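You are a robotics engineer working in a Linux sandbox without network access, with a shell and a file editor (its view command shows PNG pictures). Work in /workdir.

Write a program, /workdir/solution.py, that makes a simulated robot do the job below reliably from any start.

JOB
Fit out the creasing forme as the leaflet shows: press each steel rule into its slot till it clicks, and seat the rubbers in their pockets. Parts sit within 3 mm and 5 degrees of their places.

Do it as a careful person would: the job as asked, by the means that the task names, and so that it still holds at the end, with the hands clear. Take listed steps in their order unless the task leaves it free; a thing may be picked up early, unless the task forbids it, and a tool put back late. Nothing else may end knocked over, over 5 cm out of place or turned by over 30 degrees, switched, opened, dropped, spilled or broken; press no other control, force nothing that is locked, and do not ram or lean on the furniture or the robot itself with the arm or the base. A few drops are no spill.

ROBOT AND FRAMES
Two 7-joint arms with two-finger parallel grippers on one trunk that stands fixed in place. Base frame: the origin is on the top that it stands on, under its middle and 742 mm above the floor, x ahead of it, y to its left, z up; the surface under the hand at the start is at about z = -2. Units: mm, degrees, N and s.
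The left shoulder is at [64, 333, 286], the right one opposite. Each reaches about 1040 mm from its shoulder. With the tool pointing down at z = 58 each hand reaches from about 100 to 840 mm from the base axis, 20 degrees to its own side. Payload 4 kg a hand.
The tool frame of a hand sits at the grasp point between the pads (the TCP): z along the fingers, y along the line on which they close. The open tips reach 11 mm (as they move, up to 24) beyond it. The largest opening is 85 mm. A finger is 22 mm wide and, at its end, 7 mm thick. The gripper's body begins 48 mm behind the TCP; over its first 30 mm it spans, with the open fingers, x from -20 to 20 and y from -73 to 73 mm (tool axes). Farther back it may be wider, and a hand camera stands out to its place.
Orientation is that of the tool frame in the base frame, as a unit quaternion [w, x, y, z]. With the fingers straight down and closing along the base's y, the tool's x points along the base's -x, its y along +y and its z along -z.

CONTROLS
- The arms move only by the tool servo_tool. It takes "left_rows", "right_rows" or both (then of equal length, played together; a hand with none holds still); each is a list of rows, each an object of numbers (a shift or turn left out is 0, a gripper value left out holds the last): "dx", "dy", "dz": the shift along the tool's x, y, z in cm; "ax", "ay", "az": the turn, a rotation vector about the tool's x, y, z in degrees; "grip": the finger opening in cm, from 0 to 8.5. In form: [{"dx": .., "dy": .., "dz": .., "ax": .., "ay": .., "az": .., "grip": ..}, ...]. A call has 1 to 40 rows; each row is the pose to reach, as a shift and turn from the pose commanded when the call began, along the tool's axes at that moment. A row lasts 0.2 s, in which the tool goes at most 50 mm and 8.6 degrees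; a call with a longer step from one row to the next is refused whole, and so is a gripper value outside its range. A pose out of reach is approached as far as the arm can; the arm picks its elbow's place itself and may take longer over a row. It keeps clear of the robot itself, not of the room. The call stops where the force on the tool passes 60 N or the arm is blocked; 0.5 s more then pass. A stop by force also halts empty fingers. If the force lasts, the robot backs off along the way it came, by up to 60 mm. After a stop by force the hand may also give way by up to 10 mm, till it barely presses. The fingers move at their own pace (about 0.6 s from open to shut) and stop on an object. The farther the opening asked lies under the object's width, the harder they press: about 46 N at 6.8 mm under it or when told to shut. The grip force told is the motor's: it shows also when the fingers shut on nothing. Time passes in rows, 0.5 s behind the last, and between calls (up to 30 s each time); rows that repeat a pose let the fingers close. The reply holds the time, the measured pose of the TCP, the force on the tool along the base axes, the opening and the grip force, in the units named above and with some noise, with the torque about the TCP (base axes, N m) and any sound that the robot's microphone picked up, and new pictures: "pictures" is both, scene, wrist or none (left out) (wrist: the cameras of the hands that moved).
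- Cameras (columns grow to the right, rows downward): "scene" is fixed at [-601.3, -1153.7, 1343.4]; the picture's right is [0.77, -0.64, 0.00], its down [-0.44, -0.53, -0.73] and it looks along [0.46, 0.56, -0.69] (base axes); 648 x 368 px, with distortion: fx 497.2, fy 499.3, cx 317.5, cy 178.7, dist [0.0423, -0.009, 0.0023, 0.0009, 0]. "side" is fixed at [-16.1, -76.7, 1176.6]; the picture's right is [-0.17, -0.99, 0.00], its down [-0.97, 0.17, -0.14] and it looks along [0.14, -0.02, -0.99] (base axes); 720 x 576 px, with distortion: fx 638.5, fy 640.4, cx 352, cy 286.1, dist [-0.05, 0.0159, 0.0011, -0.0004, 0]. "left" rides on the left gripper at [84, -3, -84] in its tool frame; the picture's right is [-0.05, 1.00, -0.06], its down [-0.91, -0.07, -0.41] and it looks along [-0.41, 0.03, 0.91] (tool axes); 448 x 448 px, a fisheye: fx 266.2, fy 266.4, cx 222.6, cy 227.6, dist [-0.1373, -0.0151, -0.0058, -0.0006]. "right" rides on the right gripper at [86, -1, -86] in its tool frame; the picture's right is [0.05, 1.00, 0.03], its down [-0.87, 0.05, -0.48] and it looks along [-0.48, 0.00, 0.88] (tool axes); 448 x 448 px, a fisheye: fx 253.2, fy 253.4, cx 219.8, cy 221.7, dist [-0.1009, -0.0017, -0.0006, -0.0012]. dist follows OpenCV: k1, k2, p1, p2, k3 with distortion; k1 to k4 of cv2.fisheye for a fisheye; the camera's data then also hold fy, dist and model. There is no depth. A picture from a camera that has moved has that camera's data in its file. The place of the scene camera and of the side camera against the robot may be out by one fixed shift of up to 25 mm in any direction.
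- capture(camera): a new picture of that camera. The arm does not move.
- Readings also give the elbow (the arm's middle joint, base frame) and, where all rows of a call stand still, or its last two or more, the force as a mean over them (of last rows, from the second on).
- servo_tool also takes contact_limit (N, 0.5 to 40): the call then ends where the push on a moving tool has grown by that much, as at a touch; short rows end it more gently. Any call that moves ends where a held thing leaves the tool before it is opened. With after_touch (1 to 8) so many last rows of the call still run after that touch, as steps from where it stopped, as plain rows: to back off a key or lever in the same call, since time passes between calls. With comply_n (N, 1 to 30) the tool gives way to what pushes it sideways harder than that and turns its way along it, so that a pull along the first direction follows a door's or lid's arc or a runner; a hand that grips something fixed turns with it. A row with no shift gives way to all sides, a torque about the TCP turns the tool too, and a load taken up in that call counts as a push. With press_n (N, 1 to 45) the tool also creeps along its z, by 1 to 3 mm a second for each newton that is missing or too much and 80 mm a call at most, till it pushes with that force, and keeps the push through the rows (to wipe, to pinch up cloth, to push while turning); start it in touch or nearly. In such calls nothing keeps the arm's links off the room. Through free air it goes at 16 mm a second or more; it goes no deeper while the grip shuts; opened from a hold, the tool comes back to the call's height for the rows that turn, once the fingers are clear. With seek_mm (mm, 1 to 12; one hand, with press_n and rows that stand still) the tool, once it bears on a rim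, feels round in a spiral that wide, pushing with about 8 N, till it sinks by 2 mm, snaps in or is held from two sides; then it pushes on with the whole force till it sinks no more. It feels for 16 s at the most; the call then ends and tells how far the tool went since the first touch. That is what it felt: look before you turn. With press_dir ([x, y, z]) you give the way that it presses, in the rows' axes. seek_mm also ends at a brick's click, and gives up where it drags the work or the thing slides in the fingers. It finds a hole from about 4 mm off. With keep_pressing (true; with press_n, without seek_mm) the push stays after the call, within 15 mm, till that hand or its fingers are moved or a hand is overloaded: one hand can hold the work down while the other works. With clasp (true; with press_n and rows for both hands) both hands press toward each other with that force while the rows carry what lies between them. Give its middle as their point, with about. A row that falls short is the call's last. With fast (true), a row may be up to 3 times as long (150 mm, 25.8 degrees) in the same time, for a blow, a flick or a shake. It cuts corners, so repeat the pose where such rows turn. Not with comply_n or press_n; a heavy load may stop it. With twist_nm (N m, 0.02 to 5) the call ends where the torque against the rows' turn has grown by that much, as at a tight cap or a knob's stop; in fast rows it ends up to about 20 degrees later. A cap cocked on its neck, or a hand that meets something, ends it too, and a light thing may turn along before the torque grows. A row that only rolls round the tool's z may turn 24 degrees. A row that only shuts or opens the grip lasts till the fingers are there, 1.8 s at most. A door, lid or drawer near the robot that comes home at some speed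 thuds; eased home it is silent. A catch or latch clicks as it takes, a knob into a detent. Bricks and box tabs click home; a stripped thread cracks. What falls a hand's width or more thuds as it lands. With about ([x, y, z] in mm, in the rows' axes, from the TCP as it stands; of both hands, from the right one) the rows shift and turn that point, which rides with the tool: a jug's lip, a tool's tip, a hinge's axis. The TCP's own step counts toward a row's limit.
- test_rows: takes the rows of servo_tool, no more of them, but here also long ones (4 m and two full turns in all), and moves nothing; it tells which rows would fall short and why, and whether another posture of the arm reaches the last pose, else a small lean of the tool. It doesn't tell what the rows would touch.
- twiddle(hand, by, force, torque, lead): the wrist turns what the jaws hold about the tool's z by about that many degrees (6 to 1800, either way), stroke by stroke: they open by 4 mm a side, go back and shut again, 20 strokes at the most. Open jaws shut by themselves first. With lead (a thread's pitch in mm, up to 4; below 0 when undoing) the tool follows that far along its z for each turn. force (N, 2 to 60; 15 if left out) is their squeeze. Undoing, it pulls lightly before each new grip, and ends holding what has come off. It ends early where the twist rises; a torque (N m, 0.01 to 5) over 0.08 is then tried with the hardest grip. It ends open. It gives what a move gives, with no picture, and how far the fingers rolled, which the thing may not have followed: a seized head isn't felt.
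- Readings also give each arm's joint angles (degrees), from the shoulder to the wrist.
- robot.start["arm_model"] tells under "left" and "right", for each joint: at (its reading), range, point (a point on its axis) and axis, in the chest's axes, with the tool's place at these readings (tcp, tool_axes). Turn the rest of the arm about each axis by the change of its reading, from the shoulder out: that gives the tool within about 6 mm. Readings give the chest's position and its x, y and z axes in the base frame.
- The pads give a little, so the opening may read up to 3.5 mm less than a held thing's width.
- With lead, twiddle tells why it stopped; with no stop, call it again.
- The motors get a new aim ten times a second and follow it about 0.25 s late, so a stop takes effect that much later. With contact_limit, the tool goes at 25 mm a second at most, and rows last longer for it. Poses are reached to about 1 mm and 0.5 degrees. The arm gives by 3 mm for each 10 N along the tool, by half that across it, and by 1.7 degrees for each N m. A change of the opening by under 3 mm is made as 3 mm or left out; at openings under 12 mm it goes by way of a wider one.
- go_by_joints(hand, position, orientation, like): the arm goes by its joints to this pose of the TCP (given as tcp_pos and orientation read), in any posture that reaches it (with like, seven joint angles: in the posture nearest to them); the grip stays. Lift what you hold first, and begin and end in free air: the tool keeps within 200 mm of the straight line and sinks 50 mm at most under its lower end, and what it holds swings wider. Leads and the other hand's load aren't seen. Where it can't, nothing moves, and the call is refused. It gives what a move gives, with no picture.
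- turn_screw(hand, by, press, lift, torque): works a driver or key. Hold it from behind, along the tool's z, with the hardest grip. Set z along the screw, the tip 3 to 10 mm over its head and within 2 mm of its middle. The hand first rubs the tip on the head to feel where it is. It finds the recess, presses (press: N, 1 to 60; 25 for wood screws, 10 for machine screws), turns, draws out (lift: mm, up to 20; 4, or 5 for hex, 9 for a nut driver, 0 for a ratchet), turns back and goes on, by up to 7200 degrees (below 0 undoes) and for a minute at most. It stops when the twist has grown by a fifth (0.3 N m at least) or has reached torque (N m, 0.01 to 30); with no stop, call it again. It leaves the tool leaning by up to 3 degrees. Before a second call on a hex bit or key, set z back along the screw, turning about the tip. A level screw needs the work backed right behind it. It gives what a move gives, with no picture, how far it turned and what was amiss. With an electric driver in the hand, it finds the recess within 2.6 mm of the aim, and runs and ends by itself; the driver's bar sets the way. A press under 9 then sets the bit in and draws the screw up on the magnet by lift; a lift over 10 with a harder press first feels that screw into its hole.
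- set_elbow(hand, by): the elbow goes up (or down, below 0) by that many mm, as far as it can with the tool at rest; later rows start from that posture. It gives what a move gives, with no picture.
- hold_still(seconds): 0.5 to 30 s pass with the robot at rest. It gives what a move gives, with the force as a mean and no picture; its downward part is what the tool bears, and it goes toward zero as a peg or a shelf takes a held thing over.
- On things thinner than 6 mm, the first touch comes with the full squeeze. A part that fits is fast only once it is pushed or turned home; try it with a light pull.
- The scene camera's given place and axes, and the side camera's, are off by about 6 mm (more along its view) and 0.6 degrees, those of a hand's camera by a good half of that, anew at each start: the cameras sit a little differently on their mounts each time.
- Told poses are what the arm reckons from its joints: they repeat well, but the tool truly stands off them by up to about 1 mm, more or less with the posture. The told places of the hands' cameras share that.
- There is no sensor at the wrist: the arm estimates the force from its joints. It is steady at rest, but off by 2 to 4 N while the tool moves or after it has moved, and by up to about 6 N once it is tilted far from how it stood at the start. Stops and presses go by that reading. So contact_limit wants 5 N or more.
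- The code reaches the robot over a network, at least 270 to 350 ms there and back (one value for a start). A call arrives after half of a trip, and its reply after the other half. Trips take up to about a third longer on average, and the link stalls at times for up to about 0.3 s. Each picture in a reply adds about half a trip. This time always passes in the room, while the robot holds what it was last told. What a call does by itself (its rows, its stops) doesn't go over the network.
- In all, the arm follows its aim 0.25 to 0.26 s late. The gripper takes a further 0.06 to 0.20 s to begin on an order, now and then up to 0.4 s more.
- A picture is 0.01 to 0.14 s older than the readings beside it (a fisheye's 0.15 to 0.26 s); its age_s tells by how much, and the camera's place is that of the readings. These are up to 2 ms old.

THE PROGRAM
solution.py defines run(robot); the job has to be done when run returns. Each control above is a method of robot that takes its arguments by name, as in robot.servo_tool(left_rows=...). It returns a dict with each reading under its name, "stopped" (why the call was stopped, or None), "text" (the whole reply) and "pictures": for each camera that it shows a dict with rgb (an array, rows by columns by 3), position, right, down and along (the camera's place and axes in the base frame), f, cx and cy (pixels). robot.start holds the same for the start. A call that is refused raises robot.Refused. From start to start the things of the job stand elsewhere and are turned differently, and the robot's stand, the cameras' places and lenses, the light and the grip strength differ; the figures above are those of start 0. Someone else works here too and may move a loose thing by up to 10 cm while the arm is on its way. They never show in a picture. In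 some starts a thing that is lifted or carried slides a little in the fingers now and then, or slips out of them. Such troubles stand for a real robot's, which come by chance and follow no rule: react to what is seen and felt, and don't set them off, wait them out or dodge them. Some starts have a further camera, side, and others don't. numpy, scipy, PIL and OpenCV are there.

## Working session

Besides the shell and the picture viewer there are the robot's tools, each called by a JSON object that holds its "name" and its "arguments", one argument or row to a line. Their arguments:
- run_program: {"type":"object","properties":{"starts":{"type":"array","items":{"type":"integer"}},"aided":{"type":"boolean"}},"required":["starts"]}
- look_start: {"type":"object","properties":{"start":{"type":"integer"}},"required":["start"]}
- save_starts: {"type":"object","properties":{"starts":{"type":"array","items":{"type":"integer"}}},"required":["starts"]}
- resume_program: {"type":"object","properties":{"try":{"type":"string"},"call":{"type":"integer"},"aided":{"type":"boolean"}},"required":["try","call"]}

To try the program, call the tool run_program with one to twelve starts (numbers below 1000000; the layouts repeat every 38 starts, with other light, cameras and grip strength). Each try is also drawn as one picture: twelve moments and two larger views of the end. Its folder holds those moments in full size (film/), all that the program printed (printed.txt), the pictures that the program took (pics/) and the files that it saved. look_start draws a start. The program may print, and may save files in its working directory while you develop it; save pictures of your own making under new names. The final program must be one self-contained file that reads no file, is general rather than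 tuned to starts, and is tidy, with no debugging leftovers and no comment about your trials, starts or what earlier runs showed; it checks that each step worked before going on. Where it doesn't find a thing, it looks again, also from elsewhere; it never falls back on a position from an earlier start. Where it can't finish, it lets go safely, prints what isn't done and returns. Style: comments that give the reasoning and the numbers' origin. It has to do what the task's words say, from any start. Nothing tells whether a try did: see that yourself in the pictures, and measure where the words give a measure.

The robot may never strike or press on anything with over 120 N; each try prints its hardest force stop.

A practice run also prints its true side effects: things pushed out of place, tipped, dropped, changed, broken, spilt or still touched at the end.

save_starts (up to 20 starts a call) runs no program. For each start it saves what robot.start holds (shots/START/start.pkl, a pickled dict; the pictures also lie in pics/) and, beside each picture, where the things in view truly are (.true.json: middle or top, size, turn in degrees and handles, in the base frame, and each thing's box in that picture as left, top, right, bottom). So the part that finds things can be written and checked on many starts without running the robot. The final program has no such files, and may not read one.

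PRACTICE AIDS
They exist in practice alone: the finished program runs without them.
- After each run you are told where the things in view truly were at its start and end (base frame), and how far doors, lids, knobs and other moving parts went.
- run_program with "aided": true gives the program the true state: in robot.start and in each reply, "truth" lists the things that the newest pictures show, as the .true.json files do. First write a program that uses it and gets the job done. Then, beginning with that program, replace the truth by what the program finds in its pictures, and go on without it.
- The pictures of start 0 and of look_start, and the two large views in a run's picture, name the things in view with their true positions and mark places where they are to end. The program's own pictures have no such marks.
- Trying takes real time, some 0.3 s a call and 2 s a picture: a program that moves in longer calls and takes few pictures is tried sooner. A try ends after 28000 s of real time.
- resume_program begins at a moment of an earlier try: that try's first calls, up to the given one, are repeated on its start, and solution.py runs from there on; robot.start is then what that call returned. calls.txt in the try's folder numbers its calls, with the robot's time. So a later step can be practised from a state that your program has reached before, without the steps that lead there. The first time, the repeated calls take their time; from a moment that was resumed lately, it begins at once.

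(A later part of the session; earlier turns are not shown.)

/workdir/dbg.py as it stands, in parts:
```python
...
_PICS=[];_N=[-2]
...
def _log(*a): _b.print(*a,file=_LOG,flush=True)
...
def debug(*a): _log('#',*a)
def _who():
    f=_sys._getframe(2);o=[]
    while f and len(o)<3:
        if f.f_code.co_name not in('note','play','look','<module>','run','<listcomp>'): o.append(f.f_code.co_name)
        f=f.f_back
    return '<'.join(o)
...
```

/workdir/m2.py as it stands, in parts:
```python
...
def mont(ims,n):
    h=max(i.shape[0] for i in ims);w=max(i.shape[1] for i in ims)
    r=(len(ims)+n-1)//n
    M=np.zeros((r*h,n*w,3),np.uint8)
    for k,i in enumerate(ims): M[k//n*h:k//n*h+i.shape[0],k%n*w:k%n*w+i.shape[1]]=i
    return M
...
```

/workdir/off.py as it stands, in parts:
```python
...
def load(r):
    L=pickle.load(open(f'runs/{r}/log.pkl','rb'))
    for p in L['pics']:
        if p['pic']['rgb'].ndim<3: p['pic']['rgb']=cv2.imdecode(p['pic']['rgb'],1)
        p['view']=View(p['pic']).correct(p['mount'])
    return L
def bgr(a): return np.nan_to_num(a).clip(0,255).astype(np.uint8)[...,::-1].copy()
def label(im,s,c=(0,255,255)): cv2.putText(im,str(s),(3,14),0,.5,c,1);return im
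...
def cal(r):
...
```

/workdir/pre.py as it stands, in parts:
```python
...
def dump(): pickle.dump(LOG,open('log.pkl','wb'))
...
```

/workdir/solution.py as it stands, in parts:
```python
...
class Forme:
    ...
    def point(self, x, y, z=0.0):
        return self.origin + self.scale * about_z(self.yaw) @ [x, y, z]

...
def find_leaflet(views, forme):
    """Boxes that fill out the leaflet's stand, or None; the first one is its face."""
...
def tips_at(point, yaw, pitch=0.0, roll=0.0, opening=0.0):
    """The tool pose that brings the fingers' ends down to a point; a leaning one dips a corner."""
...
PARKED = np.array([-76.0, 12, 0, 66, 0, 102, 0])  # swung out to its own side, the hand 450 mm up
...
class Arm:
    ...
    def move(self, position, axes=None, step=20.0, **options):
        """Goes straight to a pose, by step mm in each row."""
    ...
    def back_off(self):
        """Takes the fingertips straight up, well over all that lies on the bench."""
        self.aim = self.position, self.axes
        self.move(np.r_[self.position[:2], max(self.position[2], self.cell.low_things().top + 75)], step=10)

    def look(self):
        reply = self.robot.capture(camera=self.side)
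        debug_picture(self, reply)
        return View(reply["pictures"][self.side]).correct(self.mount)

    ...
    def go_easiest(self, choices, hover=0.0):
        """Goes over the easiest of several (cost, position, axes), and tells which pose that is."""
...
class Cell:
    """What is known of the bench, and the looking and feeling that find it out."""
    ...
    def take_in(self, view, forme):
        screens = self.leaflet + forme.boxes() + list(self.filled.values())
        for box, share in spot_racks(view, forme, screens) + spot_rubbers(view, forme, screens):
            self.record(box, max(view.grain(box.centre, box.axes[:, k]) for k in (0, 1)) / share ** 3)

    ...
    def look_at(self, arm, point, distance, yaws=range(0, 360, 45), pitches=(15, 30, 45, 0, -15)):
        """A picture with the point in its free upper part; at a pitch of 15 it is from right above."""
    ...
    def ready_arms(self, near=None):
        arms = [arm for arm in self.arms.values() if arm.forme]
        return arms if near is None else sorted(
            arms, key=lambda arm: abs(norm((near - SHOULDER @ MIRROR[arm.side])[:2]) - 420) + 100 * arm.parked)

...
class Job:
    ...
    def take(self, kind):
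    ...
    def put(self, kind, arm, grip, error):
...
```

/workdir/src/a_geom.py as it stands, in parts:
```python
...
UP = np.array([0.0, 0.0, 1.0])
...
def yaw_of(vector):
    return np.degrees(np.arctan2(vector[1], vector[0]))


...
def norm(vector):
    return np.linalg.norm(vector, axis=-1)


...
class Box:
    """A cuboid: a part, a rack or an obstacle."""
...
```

```bash
cd /workdir; for s in 3 5; do echo == $s; grep -E "HELD|SHORT|!!|SEEN|SEAT" runs/011_start$s/log.txt | sed -E 's/ +/ /g; s/picture [0-9]+ //; s/# //' | awk '/^SEEN/{printf "\n"} {printf "%s | ", $0}' | cut -c1-520; echo; done
```

```text
== 3

SEEN [-0.72 -1.37 -0.65] 0.12012615507826396 0.8441558441558442 0.30143040429161294 |  55 take<_run_code<_run_module_as_main HELD long [-1.19 -0.69 30.65] yaw 0 tilt 1 |  58 put<_run_code<_run_module_as_main HELD long [-0.84 -0.88 29.11] yaw -0 tilt 1 | SEAT (0, 120, 0) [ 0.24 -0.24 0. ] 109 |  60 put<_run_code<_run_module_as_main HELD long [-0.98 -0.08 29.48] yaw -0 tilt 0 | SHORT first long 2.058650941164693 [ 0.02 -0.38 -2.09] | SHORT press 20 1.7586509411646958 | SHORT press 32 0.6586509411646944 | 
SEEN [-0.42 -0.29 0. ] 0.2521265945580886 0.9827586206896551 0.46873640169354885 |  75 take<_run_code<_run_module_as_main HELD long [ 0.09 -0.49 27.7 ] yaw 0 tilt 0 |  77 put<_run_code<_run_module_as_main HELD long [ 0.22 -0.39 28.1 ] yaw -0 tilt 0 | SEAT (0, 48, 0) [0.3 0.16 0. ] 101 |  79 put<_run_code<_run_module_as_main HELD long [ 0.49 0.22 27.7 ] yaw -0 tilt 0 | SHORT first long 11.359954183303856 [ -0.36 0.06 -11.36] | SHORT seek long 1.9599541833038572 [-1.33 2.03 -1.96] | SHORT press 20 1.7599541833038543 
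SEEN [ 0.01 -0.29 0. ] 0.18978438781198292 0.9830508474576272 0.27575109407823406 | !! long LOST on lifting | 
SEEN [ 0.05 -0.5 0. ] 0.16586138011948393 0.9827586206896551 0.17206185472533705 |  109 take<_run_code<_run_module_as_main HELD long [ 0.42 0.34 29.1 ] yaw -0 tilt 0 |  111 put<_run_code<_run_module_as_main HELD long [ 0.87 -0.19 30.7 ] yaw 0 tilt 0 | SEAT (0, 0, 0) [-0.1 -0.49 0. ] 79 |  113 put<_run_code<_run_module_as_main HELD long [ 0.51 -0.47 30.9 ] yaw 0 tilt 0 | SHORT first long 4.758635843923798 [-0.21 -0.13 -4.76] | SHORT press 20 4.8586358439238 | SHORT press 32 3.8586358439237998 | !! long no part can b
SEEN [-0.01 -1.91 0. ] -0.16013218852056355 0.802348336594912 0.5023269891205566 |  136 take<_run_code<_run_module_as_main HELD mediu [ 0.76 0.02 27.2 ] yaw -0 tilt 0 |  138 put<_run_code<_run_module_as_main HELD mediu [-0.09 0.68 26.7 ] yaw 0 tilt 0 | SEAT (-50, -36, 90) [ 0.43 -0.07 0. ] 80 |  140 put<_run_code<_run_module_as_main HELD mediu [-0.01 0.12 26.9 ] yaw 0 tilt 0 | SHORT first medium 1.7717679520847227 [ 0.25 -0.5 -1.77] | SHORT press 20 0.5717679520847199 | 
SEEN [ 0.12 -0.2 0. ] -0.12050719488549078 0.8333333333333334 0.4647415335795036 |  154 take<_run_code<_run_module_as_main HELD mediu [-0.31 -0.11 27.1 ] yaw -0 tilt 0 |  156 put<_run_code<_run_module_as_main HELD mediu [ 0.31 0.31 26.9 ] yaw 0 tilt 0 | SEAT (-98, -36, 90) [0.76 0.4 0. ] 80 |  158 put<_run_code<_run_module_as_main HELD mediu [ 0.11 0.3 27.2 ] yaw 0 tilt 0 | SHORT first medium 12.471879991277397 [ -0. 0.32 -12.47] | SHORT seek medium 0.6718799912773932 [-1.76 -1.04 -0.67] | 
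SEEN [-0.62 -0.31 0. ] 0.08608171588866753 0.7142857142857143 0.3222097442145842 |  172 take<_run_code<_run_module_as_main HELD mediu [ 1.11 -0.34 27.6 ] yaw 0 tilt 0 |  174 put<_run_code<_run_module_as_main HELD mediu [ 1.36 0.09 27.4 ] yaw -0 tilt 0 | SEAT (50, 84, 90) [ 0.37 -0.14 0. ] 38 |  176 put<_run_code<_run_module_as_main HELD mediu [ 1.87 -0.29 27.9 ] yaw -0 tilt 0 | SHORT first medium 12.474444444103078 [ -0.08 0.37 -12.47] | SHORT seek medium 2.1744444441030737 [-1.06 -0.37 -2.17] | SHORT press 20 1.97
SEEN [ 0.98 -0.33 0.65] -0.2930565394122766 0.7936507936507937 0.6525216265335987 |  199 take<_run_code<_run_module_as_main HELD mediu [ 1.64 -1.19 28.8 ] yaw 0 tilt 0 |  201 put<_run_code<_run_module_as_main HELD mediu [-0.21 -0.79 28.2 ] yaw 0 tilt 0 | SEAT (98, 84, 90) [-0.05 0.25 -0. ] 36 |  203 put<_run_code<_run_module_as_main HELD mediu [ 0.2 -1.07 28.11] yaw 0 tilt 0 | SHORT first medium 1.7923584081859474 [-0.8 -0.19 -1.79] | SHORT press 20 1.5923584081859445 | SHORT press 32 0.5923584081859445 | 
SEEN [1.03 1.25 0. ] 0.14896842331324933 1.0 0.8579407708258874 |  218 take<_run_code<_run_module_as_main HELD short [-0.44 -1.06 29. ] yaw -0 tilt 0 |  220 put<_run_code<_run_module_as_main HELD short [-1.06 -0.54 28.6 ] yaw -0 tilt 0 | SEAT (50, -96, 90) [ 0.08 -0.03 -0. ] 57 |  222 put<_run_code<_run_module_as_main HELD short [-1.06 -0.44 28.2 ] yaw -0 tilt 0 | SHORT first short 11.393196737925713 [ -0.24 0.02 -11.39] | SHORT seek short 1.9931967379257145 [-0.14 0.12 -1.99] | SHORT press 20 1.6931967379257173 | 
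SEEN [-0.19 -0.06 0. ] 0.06582624468613574 0.9852941176470589 0.43669953325366767 | SEAT (-50, -96, 90) [ 0.09 -0.28 0. ] 49 | SHORT first short 1.4911807242905937 [-0.02 -0.41 -1.49] | SHORT press 20 1.3911807242905923 | SHORT press 32 0.6911807242905965 | 
SEEN [-0.14 0.09 0. ] -0.1197542791965418 0.9696969696969697 0.832006870826778 | SEAT (50, 24, 90) [ 0.05 -0.07 0. ] 40 | SHORT first short 11.291718412917618 [ -0.26 -0.02 -11.29] | SHORT seek short 0.49171841291762064 [-0.05 -0.32 -0.49] | 
SEEN [-0.14 0.34 0. ] -0.08094104750456665 0.9848484848484849 0.7679202405544834 |  278 take<_run_code<_run_module_as_main HELD short [-1.18 -0.68 28.8 ] yaw 0 tilt 0 |  280 put<_run_code<_run_module_as_main HELD short [-0.85 -0.47 28.3 ] yaw 0 tilt 0 | SEAT (-50, 24, 90) [ 0.1 -0.26 0. ] 30 |  282 put<_run_code<_run_module_as_main HELD short [-0.88 -0.51 28. ] yaw 0 tilt 0 | SHORT first short 1.6910274220381325 [-0.14 -0.29 -1.69] | SHORT press 20 0.5910274220381311 | 
SEEN [-2.14 -1.03 -0.65] 0.7929574851501968 1.0 0.011725961710985987 |  301 take<_run_code<_run_module_as_main HELD eject [ 3.55 -0.27 24.05] yaw -0 tilt 0 |  303 put<_run_code<_run_module_as_main HELD eject [ 3.68 -0.82 24.33] yaw 0 tilt 0 | SEAT (0, 84, 0) [0.53 0.25 0. ] 38 |  305 put<_run_code<_run_module_as_main HELD eject [ 3.32 -0.22 24.11] yaw 0 tilt 0 | SHORT first red 3.1809983745020673 [-1.15 -0.3 -2.97] | SHORT seek red -0.21900162549793123 [-1.47 1.85 0.77] | SHORT press -0.21900162549793123 | SEATED [
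SEEN [ 0.08 -1.56 0. ] 0.2465296933317518 0.96875 0.05887680355517955 |  326 take<_run_code<_run_module_as_main HELD eject [-0.39 -0.39 24. ] yaw -0 tilt 0 |  328 put<_run_code<_run_module_as_main HELD eject [-0.97 -0.81 24.41] yaw 0 tilt 0 | SEAT (0, -36, 0) [-0.37 -0.77 0. ] 26 |  330 put<_run_code<_run_module_as_main HELD eject [-1.2 -0.72 24.85] yaw 0 tilt 0 | SHORT first red 2.694504959472823 [ 0.68 0.12 -2.62] | SHORT seek red 0.39450495947281894 [-1.39 -0.04 -0.65] | SHORT press -0.00549504052717964 | SEATED
SEEN [-1.39 -0.5 0. ] 0.7998469174326459 1.0 0.054251540392647124 |  346 take<_run_code<_run_module_as_main HELD eject [-0.57 0.52 22.9 ] yaw 0 tilt 0 |  348 put<_run_code<_run_module_as_main HELD eject [-0.64 0.01 22.3 ] yaw 0 tilt 0 | SEAT (0, -96, 0) [ 0.37 -0.48 -0. ] 26 |  350 put<_run_code<_run_module_as_main HELD eject [-0.32 -0.7 22.9 ] yaw 0 tilt 0 | SHORT first red 0.19523688360711589 [ 0.11 0.22 -0.2 ] | SHORT press 0.19523688360711589 | SEATED [-0.1 0.07 0. ] -0.15984895701680557 0.8387096774193549 | 
SEEN [-1.63 -0.58 0. ] 0.5369421922437141 1.0 0.020685465650399144 |  366 take<_run_code<_run_module_as_main HELD eject [-1.02 -0.67 21.9 ] yaw -0 tilt 0 |  369 put<_run_code<_run_module_as_main HELD eject [-0.34 -0.14 22.1 ] yaw 0 tilt 0 | SEAT (0, 24, 0) [ 0.04 -0.48 0. ] 19 |  371 put<_run_code<_run_module_as_main HELD eject [-0.66 0.14 22.3 ] yaw -0 tilt 0 HELD long [ -0.74 -24.94 33.15] yaw -0 tilt 0 HELD long [-0.54 25.1 33.45] yaw -0 tilt 0 | SHORT first red -0.30604259100579156 [0.08 0.3 0.31] | SHORT press
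SEEN [ 0.7 -0.84 0.65] -0.14616395990572073 1.0 -0.026112060094673734 |  386 take<_run_code<_run_module_as_main HELD eject [ 1.07 -0.99 22.8 ] yaw -1 tilt 0 |  388 put<_run_code<_run_module_as_main HELD eject [ 0.92 1.33 22.1 ] yaw 0 tilt 0 | SEAT (74, 84, 90) [-0.24 -0.61 0. ] 17 |  390 put<_run_code<_run_module_as_main HELD eject [ 0.13 1.1 22.2 ] yaw 0 tilt 0 HELD mediu [ -0.03 -24.91 34.2 ] yaw 0 tilt 0 HELD mediu [ 0.38 26.12 34.2 ] yaw 0 tilt 0 | SHORT first green 2.1489402709337426 [ 0.22 -0.05 -2.15] | SHOR
SEEN [0.97 0.98 0.65] -2.1328081572437014 0.967741935483871 -0.1574759962771205 |  406 take<_run_code<_run_module_as_main HELD eject [-0.38 -0.39 22.3 ] yaw -1 tilt 0 |  408 put<_run_code<_run_module_as_main HELD eject [ 0.18 0.54 22.2 ] yaw 0 tilt 0 | SEAT (-74, -36, 90) [ 0.02 -0.55 -0. ] 13 |  410 put<_run_code<_run_module_as_main HELD eject [-0.59 0.61 22.8 ] yaw 0 tilt 0 HELD mediu [ -0.72 -24.39 33.84] yaw 0 tilt 0 HELD mediu [-0.42 25.65 33.76] yaw 0 tilt 0 | SHORT first green -0.45056303723757196 [ 0.03 -0.

== 5

SEEN [-1.03 1.05 -0.05] 0.13695937885079967 1.0 0.47652927962977787 |  57 take<_run_code<_run_module_as_main HELD long [ 0.35 0.46 27.6 ] yaw -0 tilt 0 |  59 put<_run_code<_run_module_as_main HELD long [-0.19 0.9 27.8 ] yaw -0 tilt 0 | SEAT (0, 120, 0) [-0.33 -0.32 -0. ] 114 |  61 put<_run_code<_run_module_as_main HELD long [-0.13 1.4 27.8 ] yaw -0 tilt 0 | SHORT first long 10.25360967119613 [ 0.06 0.36 -10.25] | SHORT seek long 1.9536096711961335 [ 0.08 2.16 -1.95] | SHORT press 20 0.4536096711961335 | 
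SEEN [-0.16 -0.17 0. ] 0.3380486416345896 1.0 0.6234705627229166 |  76 take<_run_code<_run_module_as_main HELD long [ 0.44 0.96 28.2 ] yaw -0 tilt 0 |  78 put<_run_code<_run_module_as_main HELD long [-0.07 0.94 29.4 ] yaw -0 tilt 0 | SEAT (0, 48, 0) [-0.38 -0.44 -0. ] 98 |  80 put<_run_code<_run_module_as_main HELD long [-0.18 0.59 28.9 ] yaw -0 tilt 0 | SHORT first long 12.851373918468376 [ -0.35 -0.26 -12.85] | SHORT seek long 4.051373918468379 [-0.15 0.34 -4.05] | SHORT press 20 3.7513739184683814 | SHORT press 
SEEN [-0.05 -0.17 0. ] 0.026630705733803772 1.0 0.7264791203546948 |  96 take<_run_code<_run_module_as_main HELD long [ 0.52 0.75 27.5 ] yaw -0 tilt 0 |  98 put<_run_code<_run_module_as_main HELD long [-0.6 0.45 28. ] yaw -1 tilt 0 | SEAT (0, 0, 0) [-0.25 -0.26 0. ] 80 |  100 put<_run_code<_run_module_as_main HELD long [-0.23 1.65 27.4 ] yaw -1 tilt 0 | SHORT first long 1.6504500803753217 [-0.24 0.12 -1.65] | SHORT press 20 1.4504500803753189 | SHORT press 32 1.3504500803753174 | SHORT press 45 0.5504500803753203 |
SEEN [0.32 0.37 0. ] -0.028075330305625812 1.0 0.7541657548978755 |  116 take<_run_code<_run_module_as_main HELD long [ 0.2 0.47 27.3 ] yaw -0 tilt 0 |  118 put<_run_code<_run_module_as_main HELD long [-0.1 0.86 27.4 ] yaw -0 tilt 0 | SEAT (0, -72, 0) [-0.36 0.06 0. ] 67 |  120 put<_run_code<_run_module_as_main HELD long [-0.96 -0.29 27.6 ] yaw -0 tilt 0 | SHORT first long 1.648780977193006 [ 0.06 0.24 -1.65] | SHORT press 20 0.5487809771930046 | 
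SEEN [ 0.57 -0.6 0. ] -0.07234474840511496 0.8823529411764707 0.2342840072042881 |  134 take<_run_code<_run_module_as_main HELD mediu [-1.06 -0.83 27.7 ] yaw -0 tilt 0 |  136 put<_run_code<_run_module_as_main HELD mediu [-1.59 -0.66 28.09] yaw -0 tilt 0 | SEAT (98, 84, 90) [-0.16 -0.48 0. ] 55 |  138 put<_run_code<_run_module_as_main HELD mediu [-1.11 0.27 26.9 ] yaw -0 tilt 0 | SHORT first medium 2.1341667495735948 [-0.28 -0.58 -2.13] | SHORT press 20 1.8341667495735905 | SHORT press 32 0.8341667495735905 | 
SEEN [-0.57 -0.63 0. ] 0.03609688031660596 0.777310924369748 0.24275019976683576 |  154 take<_run_code<_run_module_as_main HELD mediu [-0.2 -0.94 28.4 ] yaw -0 tilt 0 |  156 put<_run_code<_run_module_as_main HELD mediu [-1.27 -0.63 27. ] yaw -1 tilt 0 | SEAT (50, 84, 90) [-0.21 -0.44 0. ] 32 |  158 put<_run_code<_run_module_as_main HELD mediu [-0.5 -0.68 28. ] yaw -1 tilt 0 | SHORT first medium 2.2341477593588053 [-0.05 -0.34 -2.23] | SHORT press 20 1.934147759358801 | SHORT press 32 0.8341477593587996 | 
SEEN [-1.28 0.01 0.05] -0.14316242916751776 1.0 0.16880106119101115 |  180 take<_run_code<_run_module_as_main HELD mediu [ 0.1 -0.73 28. ] yaw -0 tilt 0 |  182 put<_run_code<_run_module_as_main HELD mediu [-0.08 -0.1 27.6 ] yaw -0 tilt 0 | SEAT (-50, -36, 90) [ 0.26 -0.43 -0. ] 50 |  184 put<_run_code<_run_module_as_main HELD mediu [ 0.49 -0.51 27.2 ] yaw -0 tilt 0 | SHORT first medium 10.61660994496448 [ 0.59 0.05 -10.62] | SHORT seek medium 2.1166099449644804 [ 0.1 1.15 -2.12] | SHORT press 20 1.6166099449644804 
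SEEN [-0.22 -0.62 0. ] -0.11017633567288954 0.9873949579831934 0.16103250402226332 |  200 take<_run_code<_run_module_as_main HELD mediu [ 0.83 0.03 27.6 ] yaw -0 tilt 0 |  202 put<_run_code<_run_module_as_main HELD mediu [ 0.76 -0.27 27.8 ] yaw -0 tilt 0 | SEAT (-98, -36, 90) [ 0.06 -0.4 0. ] 55 |  204 put<_run_code<_run_module_as_main HELD mediu [ 0.47 0.61 27.2 ] yaw -0 tilt 0 | SHORT first medium 2.015275967308405 [-0.27 0.11 -2.02] | SHORT press 20 0.6152759673084063 | 
SEEN [0.34 1.21 0. ] -0.22343185055996173 0.6211180124223603 0.14798095952210505 | !! short LOST on lifting | 
SEEN [-0.38 0.07 0. ] -0.00021654919399338723 0.6122448979591837 -0.3353029875203541 |  234 take<_run_code<_run_module_as_main HELD short [-1.54 -0.19 30.59] yaw 0 tilt 0 |  236 put<_run_code<_run_module_as_main HELD short [-1.07 -0. 29.96] yaw -0 tilt 0 | SEAT (50, -96, 90) [0.14 0.01 0. ] 24 |  239 put<_run_code<_run_module_as_main HELD short [-0.86 -0.66 29.32] yaw -0 tilt 1 | SHORT first short 10.71548675329931 [ 2.19 -0.31 -10.49] | SHORT seek short 1.7154867532993094 [-0.26 0.11 -1.79] | SHORT press 20 1.4154
SEEN [0.34 0.89 0. ] -0.07664560590245628 0.6625258799171843 -0.01248661392574416 |  256 take<_run_code<_run_module_as_main HELD short [ 0.3 -0.29 29.29] yaw 0 tilt 0 |  258 put<_run_code<_run_module_as_main HELD short [ 0.12 0.7 30.67] yaw -0 tilt 0 | SEAT (-50, -96, 90) [ 0.3 -0.4 0. ] 15 |  260 put<_run_code<_run_module_as_main HELD short [-0.06 -0.44 30.55] yaw -0 tilt 0 | SHORT first short 10.41592960702257 [ 1.21 -0.05 -10.36] | SHORT seek short 1.9159296070225693 [-0.85 1.05 -2.09] | SHORT press 20 1.5159296
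SEEN [ 1.55 -1.2 -0.05] 0.2523558696302075 1.0 0.35431761210007306 | SEAT (50, 24, 90) [-0.05 -0.26 -0. ] 30 | SHORT first short 10.835462762096583 [ 0.16 -0.12 -10.84] | SHORT seek short 2.0354627620965786 [-0.35 -0.72 -2.04] | SHORT press 20 1.9354627620965772 | SHORT press 32 0.8354627620965829 | !! short no part can be taken | !! short no part can be taken | 
SEEN [-0.45 -0.19 -0.05] 0.1384300459359764 1.0 0.08307831132183181 |  309 take<_run_code<_run_module_as_main HELD eject [ 0.15 1.27 22.89] yaw -1 tilt 1 |  311 put<_run_code<_run_module_as_main HELD eject [-0.14 0.8 22.5 ] yaw 0 tilt 0 | SEAT (0, 84, 0) [-0.53 -0.35 -0. ] 33 |  313 put<_run_code<_run_module_as_main HELD eject [ 0.36 1.15 22.3 ] yaw 0 tilt 0 | SHORT first red 0.9054365529406496 [ 0.13 -0.16 -0.91] | SHORT press 0.0054365529406510404 | SEATED [-0.55 0.21 0. ] 0.07670050015158836 0.8333333333333334 |
SEEN [-0.84 -2.07 0. ] 0.17800016162202326 1.0 0.05470964525635457 |  328 take<_run_code<_run_module_as_main HELD eject [-0.33 -0.64 22.9 ] yaw 0 tilt 0 | !! red the arm was stopped on its way | 
SEEN [ 0.62 -1.26 0. ] 0.5408949212522884 0.8333333333333334 0.1699071321527542 |  347 take<_run_code<_run_module_as_main HELD eject [-0.92 -0.39 26.03] yaw 1 tilt 4 |  351 put<_run_code<_run_module_as_main HELD eject [-0.7 -0.1 24.56] yaw 1 tilt 3 | SEAT (0, -36, 0) [-0.56 -0.43 0. ] 21 |  353 put<_run_code<_run_module_as_main HELD eject [-1.99 -0.79 25.57] yaw 1 tilt 3 | SHORT first red 2.190573616312726 [ 0.47 0.66 -2.16] | SHORT seek red 0.3905736163127287 [-1.46 0.38 -0.95] | SHORT press 0.29057361631272727 | 
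SEEN [-1.85 -0.9 0. ] 0.8166578976602494 1.0 -0.0037680944869782173 |  372 take<_run_code<_run_module_as_main HELD eject [ 1.99 -0.04 25.03] yaw -0 tilt 0 |  378 put<_run_code<_run_module_as_main HELD eject [ 1.82 -0.4 23.95] yaw -0 tilt 0 | SEAT (0, -96, 0) [ 0.25 -0.34 -0. ] 23 |  380 put<_run_code<_run_module_as_main HELD eject [ 1.96 -0.55 23.32] yaw -0 tilt 0 HELD long [ 2.67 -22.53 34.39] yaw -0 tilt 0 | SHORT first red 1.9909473950340555 [ 0.34 -0.12 -2.08] | SHORT seek red -0.00905260496594451 [-0.79 -0.2 0
SEEN [2.76 0.75 0. ] 15.812477666677637 0.0 0 | !! red it isn't where it was | 
SEEN [-0.15 -0.3 0. ] -1.3052624580522831 0.5909090909090909 -0.0007019878389815961 | !! red it isn't where it was | 
SEEN [ 0.99 -0.35 0. ] 0.001734716563639438 0.9285714285714286 -0.08327353455694786 |  444 take<_run_code<_run_module_as_main HELD eject [-0.11 0.03 22.4 ] yaw 0 tilt 0 |  446 put<_run_code<_run_module_as_main HELD eject [ 0.39 -0.57 21.4 ] yaw -0 tilt 0 | SEAT (-74, -36, 90) [-0.02 -0.38 -0. ] 14 |  448 put<_run_code<_run_module_as_main HELD eject [-0.34 0.04 22.1 ] yaw -0 tilt 0 HELD mediu [ 0.3 -23. 33.03] yaw 1 tilt 0 HELD mediu [ 0.07 22.01 33.16] yaw -0 tilt 0 | SHORT first green 0.8909477552302505 [ 0.45 -0.
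SEEN [-2.69 -0.76 0. ] -0.1259195290671471 0.8571428571428571 -0.17753786049304834 |  467 take<_run_code<_run_module_as_main HELD eject [ 1.15 -0.36 24.16] yaw -0 tilt 0 |  470 put<_run_code<_run_module_as_main HELD eject [ 1.05 -0.51 24.56] yaw -0 tilt 1 | SEAT (74, 84, 90) [-0.64 -0.19 0. ] 13 |  472 put<_run_code<_run_module_as_main HELD eject [ 0.85 0.56 24.82] yaw -0 tilt 1 HELD mediu [ -1.16 -22.43 34.64] yaw -0 tilt 0 HELD mediu [-0.57 23.57 34.69] yaw -0 tilt 0 | SHORT first green 1.6491453315205717 [-0.1 -
```

View /workdir/runs/011_start5/film.png

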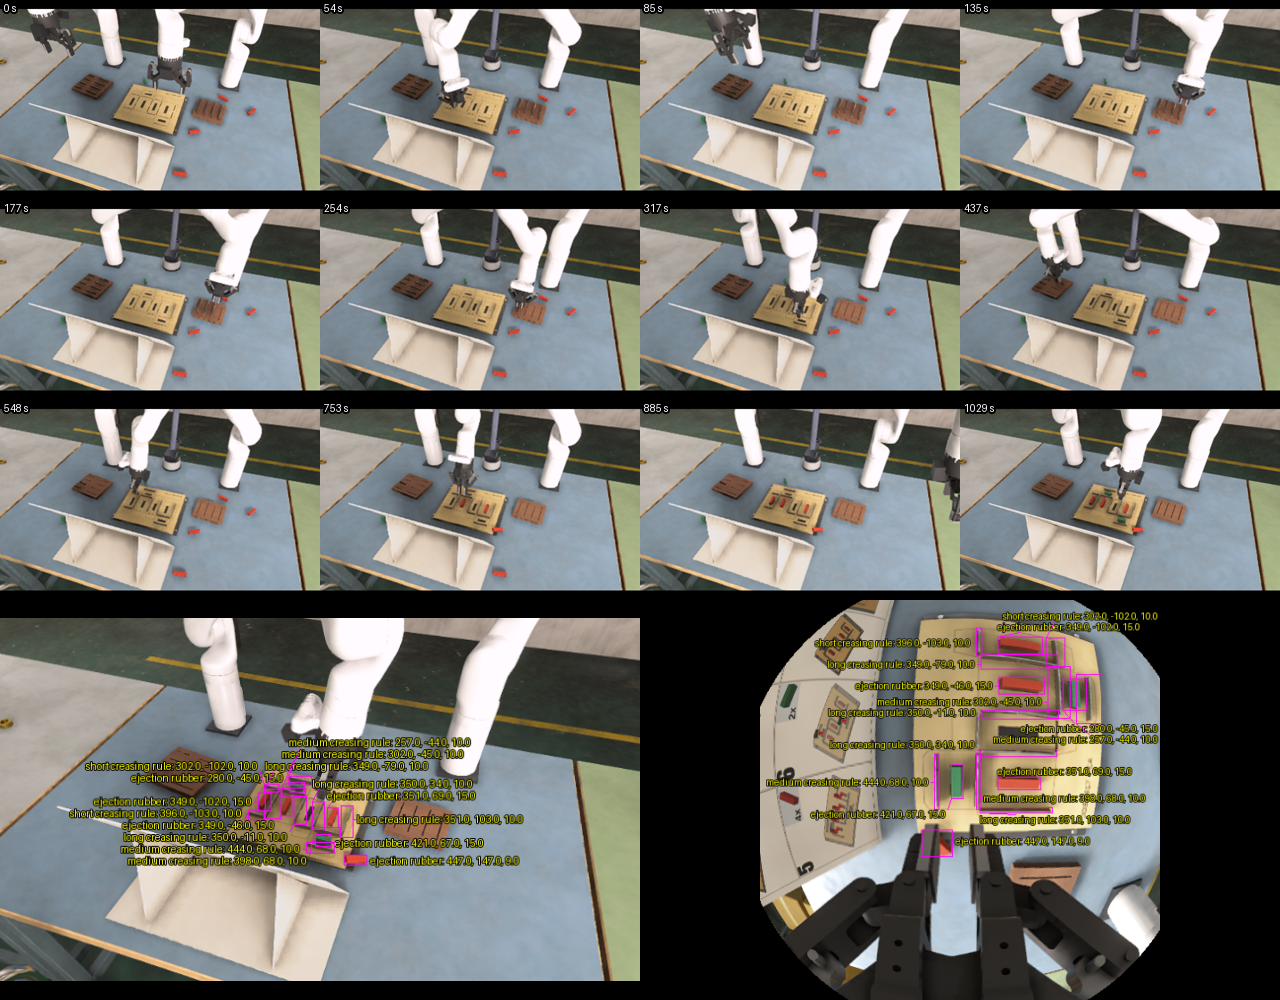

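```bash
cd /workdir && sed -i "s/'<listcomp>')/'<listcomp>','_run_code','_run_module_as_main')/" dbg.py; f(){ sed -E 's/<_run_code//; s/<_run_module_as_main//; s/ +/ /g' | cut -c1-200; }; grep -B9 -A3 "LOST" runs/011_start3/log.txt | f; echo; grep -B9 -A3 "LOST" runs/011_start5/log.txt | f;  echo; grep -B7 -A4 "was stopped on" runs/011_start5/log.txt | f; grep -n -E "^ *(9[0-3]|32[89]|33[01])\b" runs/011_start3/calls.txt | head -4 | cut -c1-250; ls -la --time-style=full-iso runs/011_start3 runs/011_start5 | grep -E "log|film.png"; grep -E "FORME|calibr" runs/011_start*/log.txt | f
```

```text
 89 picture 22 take 
# SEEN [ 0.01 -0.29 0. ] 0.18978438781198292 0.9830508474576272 0.27575109407823406
 90 222.2 r move<settle<take [321.2 273.4 55.9] y17.1 t0 g 14.1 F [0.3 0.3 0.7] 
 91 223.3 r move<settle<take [320.2 274.2 55.8] y17.1 t0 g 14.1 F [ 0.7 -0.2 0.8] 
 92 225.1 r move<settle<take [320. 273.7 39.8] y17.1 t0 g 14.1 F [0.6 0.2 1.1] 
 93 226.5 r grip<take [320.7 273.9 40. ] y17.1 t0 g 2.4 F [0.1 0.7 0.6] 
 94 228.3 r move<take [320.6 273.6 54.6] y17.1 t0 g 1.9 F [ 1. 1.7 -0.9] 
 95 230.2 r move<take [320.3 273.4 100.3] y17.1 t0 g 0.0 F [-1.5 -1.3 -1.1] stopped in row 5 (right hand): the held thing left the tool; the comma 
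 96 picture 23 take 
!! long LOST on lifting
 97 picture 24 _run_code 
 98 232.6 r grip [320.2 273.5 100.3] y17.1 t0 g 12.0 F [-1.4 -1.1 -1.2] 
 99 233.6 r move<back_off [320.2 273.5 100.3] y17.1 t0 g 12.0 F [-1.4 -1.1 -1.2] 

 211 469.2 l leg<travel<take [ 306.5 -389.8 99.4] y-99.8 t10 g 13.9 F [1.2 3.1 0.3] 
 212 picture 46 take 
# SEEN [0.34 1.21 0. ] -0.22343185055996173 0.6211180124223603 0.14798095952210505
 213 472.3 l move<settle<take [ 306.2 -388.5 53.5] y-100.3 t10 g 13.9 F [0.3 1.4 1.8] 
 214 474.1 l move<settle<take [ 306.3 -388.2 39.5] y-100.3 t10 g 13.9 F [ 0.8 0.6 -0.5] 
 215 475.9 l grip<take [ 306.4 -388.4 39.9] y-100.2 t10 g 1.9 F [ 1.2 0.2 -0.1] 
 216 477.7 l move<take [ 306.3 -388.7 54.1] y-100.3 t10 g 1.9 F [0.3 2.3 0. ] 
 217 479.3 l move<take [ 306.2 -389.3 97.6] y-100.3 t10 g 0.0 F [-0.4 0.1 0.5] stopped in row 5 (left hand): the held thing left the tool; the comman 
 218 picture 47 take 
!! short LOST on lifting
 219 picture 48 _run_code 
 220 481.6 l grip [ 306.2 -389. 97.7] y-100.3 t10 g 12.1 F [0.6 0.2 1.2] 
 221 482.6 l move<back_off [ 306.3 -388.7 101.5] y-100.3 t10 g 12.1 F [1. 1.8 0.2] 

 324 679.0 r move<settle<take [430.9 216.9 22.5] y118.9 t0 g 23.6 F [ 0.3 -0.5 0.2] 
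 325 680.4 r grip<take [430.9 217. 23. ] y118.9 t0 g 10.8 F [-0.3 0.6 -0.8] 
 326 682.1 r move<take [431.5 216.8 37.3] y118.9 t0 g 10.8 F [ 1.6 0.1 -1.4] 
 327 684.0 r move<take [431.4 216.6 83.9] y118.9 t0 g 10.8 F [ 1.4 -1.1 -1. ] 
 328 picture 72 take HELD eject [-0.33 -0.64 22.9 ] yaw 0 tilt 0
# route 0 0 0 8.535915252089282
 329 687.8 r leg<travel<put [430.2 145.5 90.3] y82.7 t0 g 7.1 F [ 0.7 1.8 -0.7] stopped (right hand): the held thing left the tool; the commanded pose 
!! red the arm was stopped on its way
 330 picture 73 _run_code 
 331 689.6 r grip [429.7 146.2 90. ] y82.8 t0 g 19.2 F [ 0.5 0.2 -0.8] 
 332 690.8 r move<back_off [429.9 146.1 102. ] y82.8 t0 g 19.2 F [ 1. 0.7 -1.6] 
 333 picture 74 _run_code 
90:90 222.2 s servo_tool
91:91 223.3 s servo_tool
92:92 225.1 s servo_tool
93:93 226.5 s servo_tool
-rw-r--r--  1 agent agent  1493628 1970-01-01 00:00:00.000000000 +0000 film.png
-rw-r--r--  1 agent agent 32123067 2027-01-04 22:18:47.430488047 +0000 log.pkl
-rw-r--r--  1 agent agent    49730 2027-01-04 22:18:47.402488045 +0000 log.txt
-rw-r--r--  1 agent agent  1544252 1970-01-01 00:00:00.000000000 +0000 film.png
-rw-r--r--  1 agent agent 36931340 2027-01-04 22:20:49.662493202 +0000 log.pkl
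-rw-r--r--  1 agent agent    56078 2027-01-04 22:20:49.614493200 +0000 log.txt
runs/011_start3/log.txt:# calibration [ 1.36 -0.12 -1.88 0.07 0.46 -0.08 -13.01 -0.58 -1.61 0.11 0. ] 702 0.1334304385698125 [41, 80, 112, 120, 110, 119, 120]
runs/011_start3/log.txt:# calibration [ 1.23 0.43 -2.85 0.11 0.48 -0.09 -0.03 0.08 -0. 0.01 -0. ] 701 0.13752919282868684 [40, 80, 112, 120, 110, 119, 120]
runs/011_start3/log.txt:# FORME left [344.13 24.95 12.5 1.91 1.06] 1.0603617413631705 1.1157233311300896
runs/011_start3/log.txt:# calibration [-1.4 -1.1 2.96 0.15 -0.17 -0.1 -1.04 -0.13 -1.67 0.08 -0. ] 719 0.11860561881720363 [47, 77, 119, 120, 116, 120, 120]
runs/011_start3/log.txt:# calibration [-1.34 -0.55 2.25 0.21 -0.17 -0.1 0.01 -0.04 -0. 0. -0. ] 719 0.12549887490647035 [47, 77, 119, 120, 116, 120, 120]
runs/011_start3/log.txt:# FORME right [343.1 24.77 11.8 1.99 1.06] 1.057533033819397 0.9687944764526542
runs/011_start5/log.txt:# calibration [ 0.76 0.74 -4.27 0. -0.04 -0.04 0.14 12.57 -3.3 0.08 -0. ] 724 0.14560491987490112 [51, 89, 114, 120, 110, 120, 120]
runs/011_start5/log.txt:# calibration [ 0.79 0.98 -4.61 0.02 -0.04 -0.04 -0.01 0.01 -0. 0. -0. ] 724 0.14992284464543654 [51, 89, 114, 120, 110, 120, 120]
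runs/011_start5/log.txt:# FORME left [349.94 -10.9 10.1 -0.81 0.95] 0.9472886815796671 0.4023341930957187
runs/011_start5/log.txt:# calibration [ 2.85 2.36 3.97 0.13 -0.15 0.08 0.8 1.46 0.64 0.24 0. ] 741 0.14564134549803662 [52, 94, 118, 120, 117, 120, 120]
runs/011_start5/log.txt:# calibration [ 2.84 1.97 4.4 0.09 -0.16 0.08 0. 0.02 0. -0.01 0. ] 741 0.14916826637782382 [52, 94, 118, 120, 117, 120, 120]
runs/011_start5/log.txt:# FORME right [350.74 -9.42 10.1 -0.58 0.95] 0.9500498225897958 -0.634518563489678
```

```bash
cd /workdir && cat > vp.py <<'E'
from off import *
# usage: vp.py cols zoom run:pic,pic ...
cols=int(sys.argv[1]);z=float(sys.argv[2]);ims=[]
for a in sys.argv[3:]:
    r,ks=a.split(':');L=load(r)
    for k in ks.split(','):
        im=bgr(L['pics'][int(k)]['view'].rgb)
        if z>1.3: im=im[130:350,114:334]
        ims.append(label(cv2.resize(im,None,fx=z,fy=z,interpolation=cv2.INTER_CUBIC),r[4:]+':'+k))
cv2.imwrite('v/a.png',mont(ims,cols))
E
python3 vp.py 4 1 011_start3:22,23,26,27 011_start5:46,47,72,73; grep -E "picture (2[5-8]) " runs/011_start3/log.txt | cut -c1-150; grep -E "^ *(10[3-9]|11[0-9]) " runs/011_start3/log.txt | cut -c1-170 | sed -E 's/ +/ /g'
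```

```text
  100 picture 25 _run_code<_run_module_as_main 
  103 picture 26 take<_run_code<_run_module_as_main 
  109 picture 27 take<_run_code<_run_module_as_main  HELD long  [ 0.42  0.34 29.1 ] yaw -0 tilt 0
  111 picture 28 put<_run_code<_run_module_as_main  HELD long  [ 0.87 -0.19 30.7 ] yaw 0 tilt 0
 103 picture 26 take<_run_code<_run_module_as_main 
 104 240.0 r move<settle<take [331.4 238.9 54.7] y17.2 t0 g 14.7 F [-0.1 -1.4 0.4] 
 105 241.8 r move<settle<take [330.9 239.3 39.6] y17.2 t0 g 14.7 F [-0.8 0.2 0.6] 
 106 243.4 r grip<take<_run_code [331.1 239.1 41. ] y17.2 t0 g 1.9 F [-0.8 -0.4 0.6] 
 107 245.2 r move<take<_run_code [330.8 238.9 54.9] y17.2 t0 g 1.9 F [ 1.6 -0.2 -1.1] 
 108 247.0 r move<take<_run_code [331.5 239.2 101.1] y17.2 t0 g 1.9 F [ 0.4 -0.2 -1.9] 
 109 picture 27 take<_run_code<_run_module_as_main HELD long [ 0.42 0.34 29.1 ] yaw -0 tilt 0
 110 250.4 r leg<travel<put [343.2 24.9 98.7] y1.9 t0 g 1.9 F [ 0.4 0.2 -1. ] 
 111 picture 28 put<_run_code<_run_module_as_main HELD long [ 0.87 -0.19 30.7 ] yaw 0 tilt 0
 112 253.5 r move<settle<put [342.5 23.7 54.9] y1.9 t0 g 1.9 F [ 1.1 -0.6 0.9] 
 113 picture 29 put<_run_code<_run_module_as_main HELD long [ 0.51 -0.47 30.9 ] yaw 0 tilt 0
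 114 257.9 r move<put<_run_code [342.7 24.4 44.3] y1.9 t0 g 1.9 F [ 0.7 -0.8 1.2] stopped in row 15 (right hand): the force on the tool changed by as mu 
 115 259.7 r press<put<_run_code [342.7 25.5 44.4] y2.1 t0 g 2.4 F [-3.5 -4. 19.4] 
 116 261.5 r press<put<_run_code [342.3 25.2 43.4] y2.1 t0 g 2.4 F [-5.6 -7. 32.1] snap
 117 263.4 r grip<put<_run_code [342.2 24.5 43.4] y2.1 t0 g 14.1 F [1.1 0.1 0.5] 
 118 265.0 r move<put<_run_code [342.6 23.7 43.5] y2.1 t0 g 14.1 F [ 0.7 0.1 -0.8] 
 119 267.0 r move<put<_run_code [343.5 24.4 99.8] y2.1 t0 g 14.1 F [-1. -1.1 0. ] 
```

View /workdir/v/a.png

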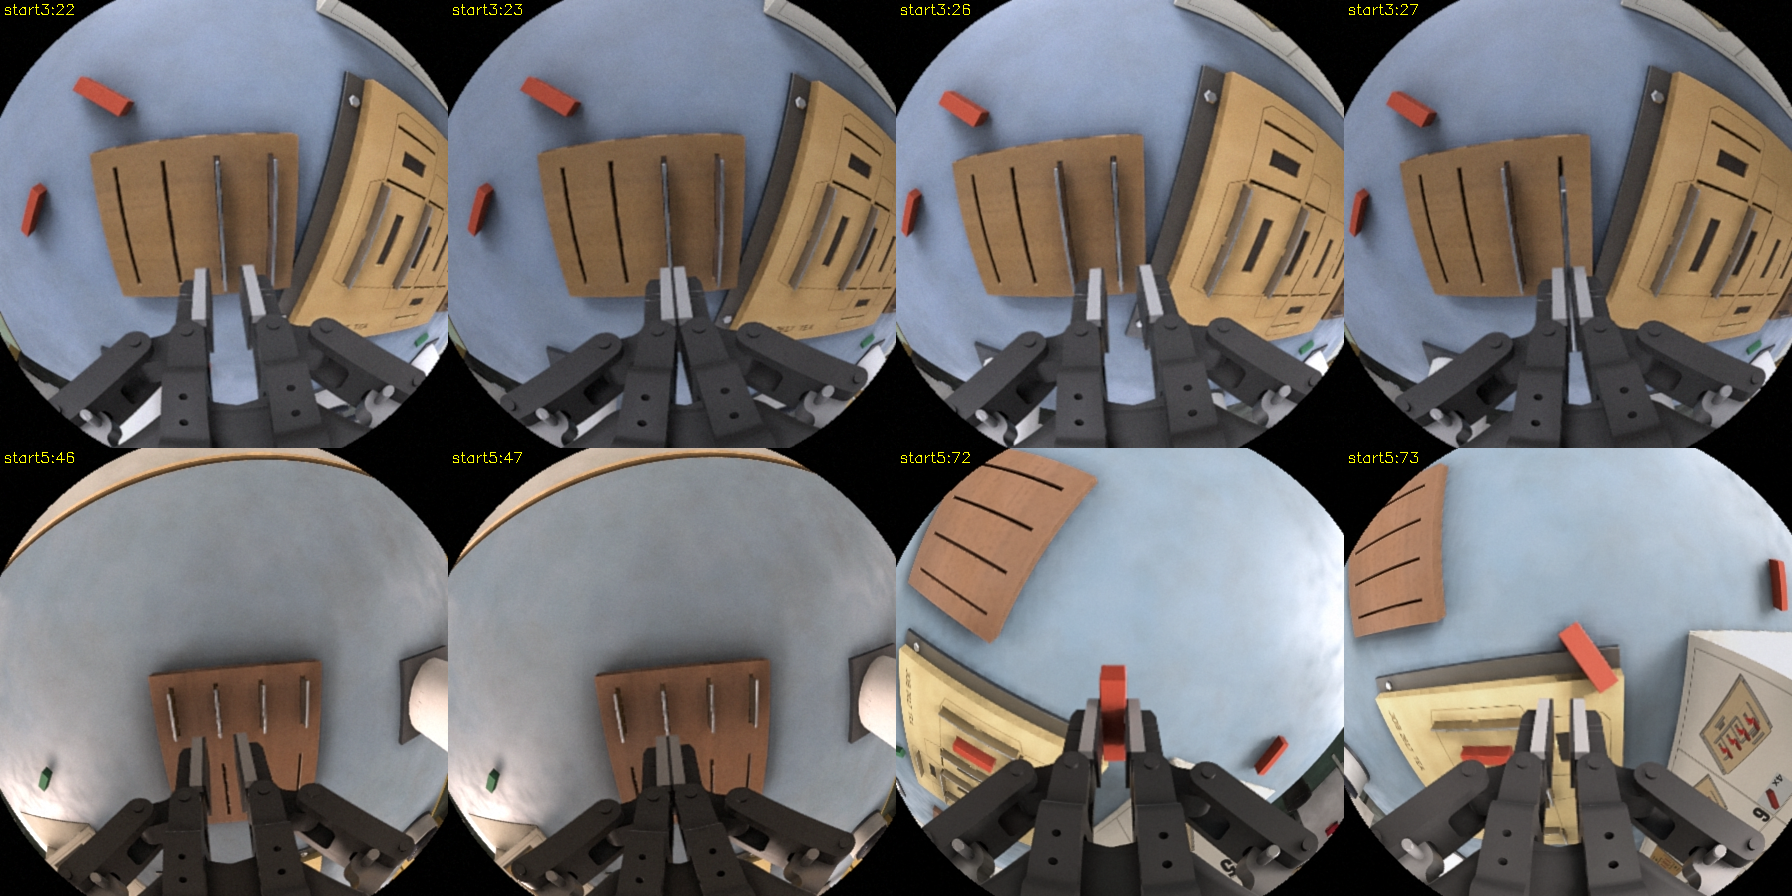

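```bash
cd /workdir && cat >> dbg.py <<'E'
_STATES={}
def _bx(b): return (b.centre,b.axes,b.size,b.kind)
def _state(c): return dict(arms={s:(a.mount,a.forme and a.forme.pose,a.parked) for s,a in c.arms.items()},forme=c.forme.pose,leaflet=[_bx(b) for b in c.leaflet],sighted=[(_bx(b),v) for b,v in c.sighted.items()],emptied=set(c.emptied),filled={k:_bx(b) for k,b in c.filled.items()})
def debug_state(c): _STATES[_N[0]]=_state(c);_log('# STATE',_N[0])
def debug_dump(robot): _pk.dump(dict(pics=_PICS,start=robot.start,states=_STATES),open('log.pkl','wb'))
def debug_restore(c,S):
    for s,(m,f,p) in S['arms'].items(): a=c.arms[s];a.mount=m;a.forme=None if f is None else Forme(f);a.parked=bool(abs(a.joints-PARKED).max()<10)
    c.forme=Forme(S['forme']);c.leaflet=[Box(*b) for b in S['leaflet']];c.sighted={Box(*b):v for b,v in S['sighted']};c.emptied=set(S['emptied']);c.filled={k:Box(*b) for k,b in S['filled'].items()}
E
cat > mkstate.py <<'E'
from off import *
import off,base64
off.debug=off.debug_reply=lambda *a:None
L=load(sys.argv[1])
if L.get('states'):
    k=max(k for k in L['states'] if k<=int(sys.argv[2])) if sys.argv[2:] else min(L['states']);S=L['states'][k]
else:
    L=cal(sys.argv[1])
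    class R: start=L['start']
    c=Cell(R);P=[p for p in L['pics'] if p['forme'] is None]
    for p in L['pics']:
        if p['forme'] is not None: a=c.arms[p['side']];a.mount=p['mount'];c.forme=a.forme=Forme(p['forme'])
    c.leaflet=find_leaflet([p['view'] for p in P],c.forme)
    for p in P: c.take_in(p['view'],p['f'])
    S=off._state(c)
open('state.py','w').write('import base64 as _b64\n_S=_pk.loads(_b64.b64decode(%r))\n'%base64.b64encode(pickle.dumps(S)))
E
python3 mkstate.py 011_start3
cat > x1.py <<'E'
def true_near(robot,arm,p,name):
    arm.look();T=[t for t in _PICS[-1]['truth'] if t['name'].startswith(name)]
    t=min(T,key=lambda t:norm(np.array(t['centre'])-p));debug('TRUE',t);return t
def run(robot):
  try:
    j=Job(robot);c=j.cell;debug_restore(c,_S)
    for arm in c.arms.values(): arm.move(np.r_[arm.position[:2],400],step=40)
    f=c.forme
    j.put('long',*j.take('long'))
    spots=[('long',np.array([480,250,f.table]),20),('medium',f.point(-60,30),50),('medium',f.point(10,127),2),('long',f.point(60,-40),110),('short',np.array([430,-330,f.table]),70),('medium',f.point(20,-146),10)]
    for kind,p,yaw in spots:
        arm,grip,e=j.take(kind)
        pos,ax=arm.go_easiest([(0,*tips_at(p+38*UP,yaw+k,0,12)) for k in (0,180)],30)
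        arm.move(pos,ax);arm.grip(30);arm.back_off();arm.grip(85)
    for p in (spots[0][1],f.point(0,70),f.point(20,-90),spots[4][1]):
        arm=c.ready_arms(p)[0]
        c.look_at(arm,p,200);y=yaw_of(arm.axes[:,0])
        c.look_at(arm,p,200,[y+70,y+100,y+130],(-10,45))
        c.look_at(arm,p,200,[y-70,y-100,y-130],(-10,45))
    for t in _PICS[-5]['truth']: debug(t)
    debug_state(c)
  finally: debug_dump(robot)
E
cat > xb.sh <<'E'
cat src/a_geom.py dbg.py src/[b-z]*.py state.py $1 > solution.py; python3 -m py_compile solution.py
E
sh xb.sh x1.py
```

```text
(no output)
```

{"name": "run_program", "arguments": {
  "starts": [3],
  "aided": true
}}

```text
start 3: the program crashed; ended at 215 s after 93 calls; force stops 0; side effects: none; picture: runs/012_start3/film.png
truly, at the start (base frame, mm): ejection rubber middle [607.0, 330.0, 1.0], turned 157.0 degrees; ejection rubber middle [292.0, 452.0, 1.0], turned -115.0 degrees; ejection rubber middle [108.0, 258.0, 1.0], turned 66.0 degrees; ejection rubber middle [400.0, 384.0, 1.0], turned 158.0 degrees; ejection rubber middle [151.0, -198.0, 1.0], turned -60.0 degrees; ejection rubber middle [475.0, -179.0, 1.0], turned -132.0 degrees; long creasing rule middle [300.0, 344.0, 13.0], turned 107.0 degrees; long creasing rule middle [310.0, 309.0, 13.0], turned 107.0 degrees; long creasing rule middle [321.0, 275.0, 13.0], turned 107.0 degrees; long creasing rule middle [331.0, 240.0, 13.0], turned 107.0 degrees; medium creasing rule middle [252.0, -197.0, 13.0], turned 87.0 degrees; medium creasing rule middle [290.0, -199.0, 13.0], turned 87.0 degrees; medium creasing rule middle [328.0, -201.0, 13.0], turned 87.0 degrees; medium creasing rule middle [367.0, -203.0, 13.0], turned 87.0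 degrees; short creasing rule middle [248.0, -288.0, 13.0], turned 87.0 degrees; short creasing rule middle [286.0, -290.0, 13.0], turned 87.0 degrees
truly, at the end (base frame, mm): ejection rubber middle [607.0, 330.0, 1.0], turned 157.0 degrees; ejection rubber middle [292.0, 452.0, 1.0], turned -115.0 degrees; ejection rubber middle [108.0, 258.0, 1.0], turned 66.0 degrees; ejection rubber middle [400.0, 384.0, 1.0], turned 158.0 degrees; ejection rubber middle [151.0, -198.0, 1.0], turned -60.0 degrees; ejection rubber middle [475.0, -179.0, 1.0], turned -132.0 degrees; long creasing rule middle [482.0, 257.0, -6.0], turned 105.0 degrees; long creasing rule middle [400.0, -17.0, 13.0], turned -142.0 degrees; long creasing rule middle [339.0, 152.0, 12.0], turned 92.0 degrees; long creasing rule middle [331.0, 240.0, 13.0], turned 107.0 degrees; medium creasing rule middle [286.0, 44.0, 13.0], turned -137.0 degrees; medium creasing rule middle [290.0, -199.0, 13.0], turned 87.0 degrees; medium creasing rule middle [328.0, -201.0, 13.0], turned 87.0 degrees; medium creasing rule middle [346.0, 171.0, 13.0], turned 2.0 degrees; short creasing rule middle [247.0, -288.0, 13.0], turned 87.0 degrees; short creasing rule middle [285.0, -290.0, 13.0], turned 87.0 degrees
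Traceback (most recent call last):
  File "solution.py", line 1239, in run
    arm,grip,e=j.take(kind)
               ~~~~~~^^^^^^
  File "solution.py", line 1162, in take
    raise Trouble("LOST on lifting")
<run_path>.Trouble: LOST on lifting
```

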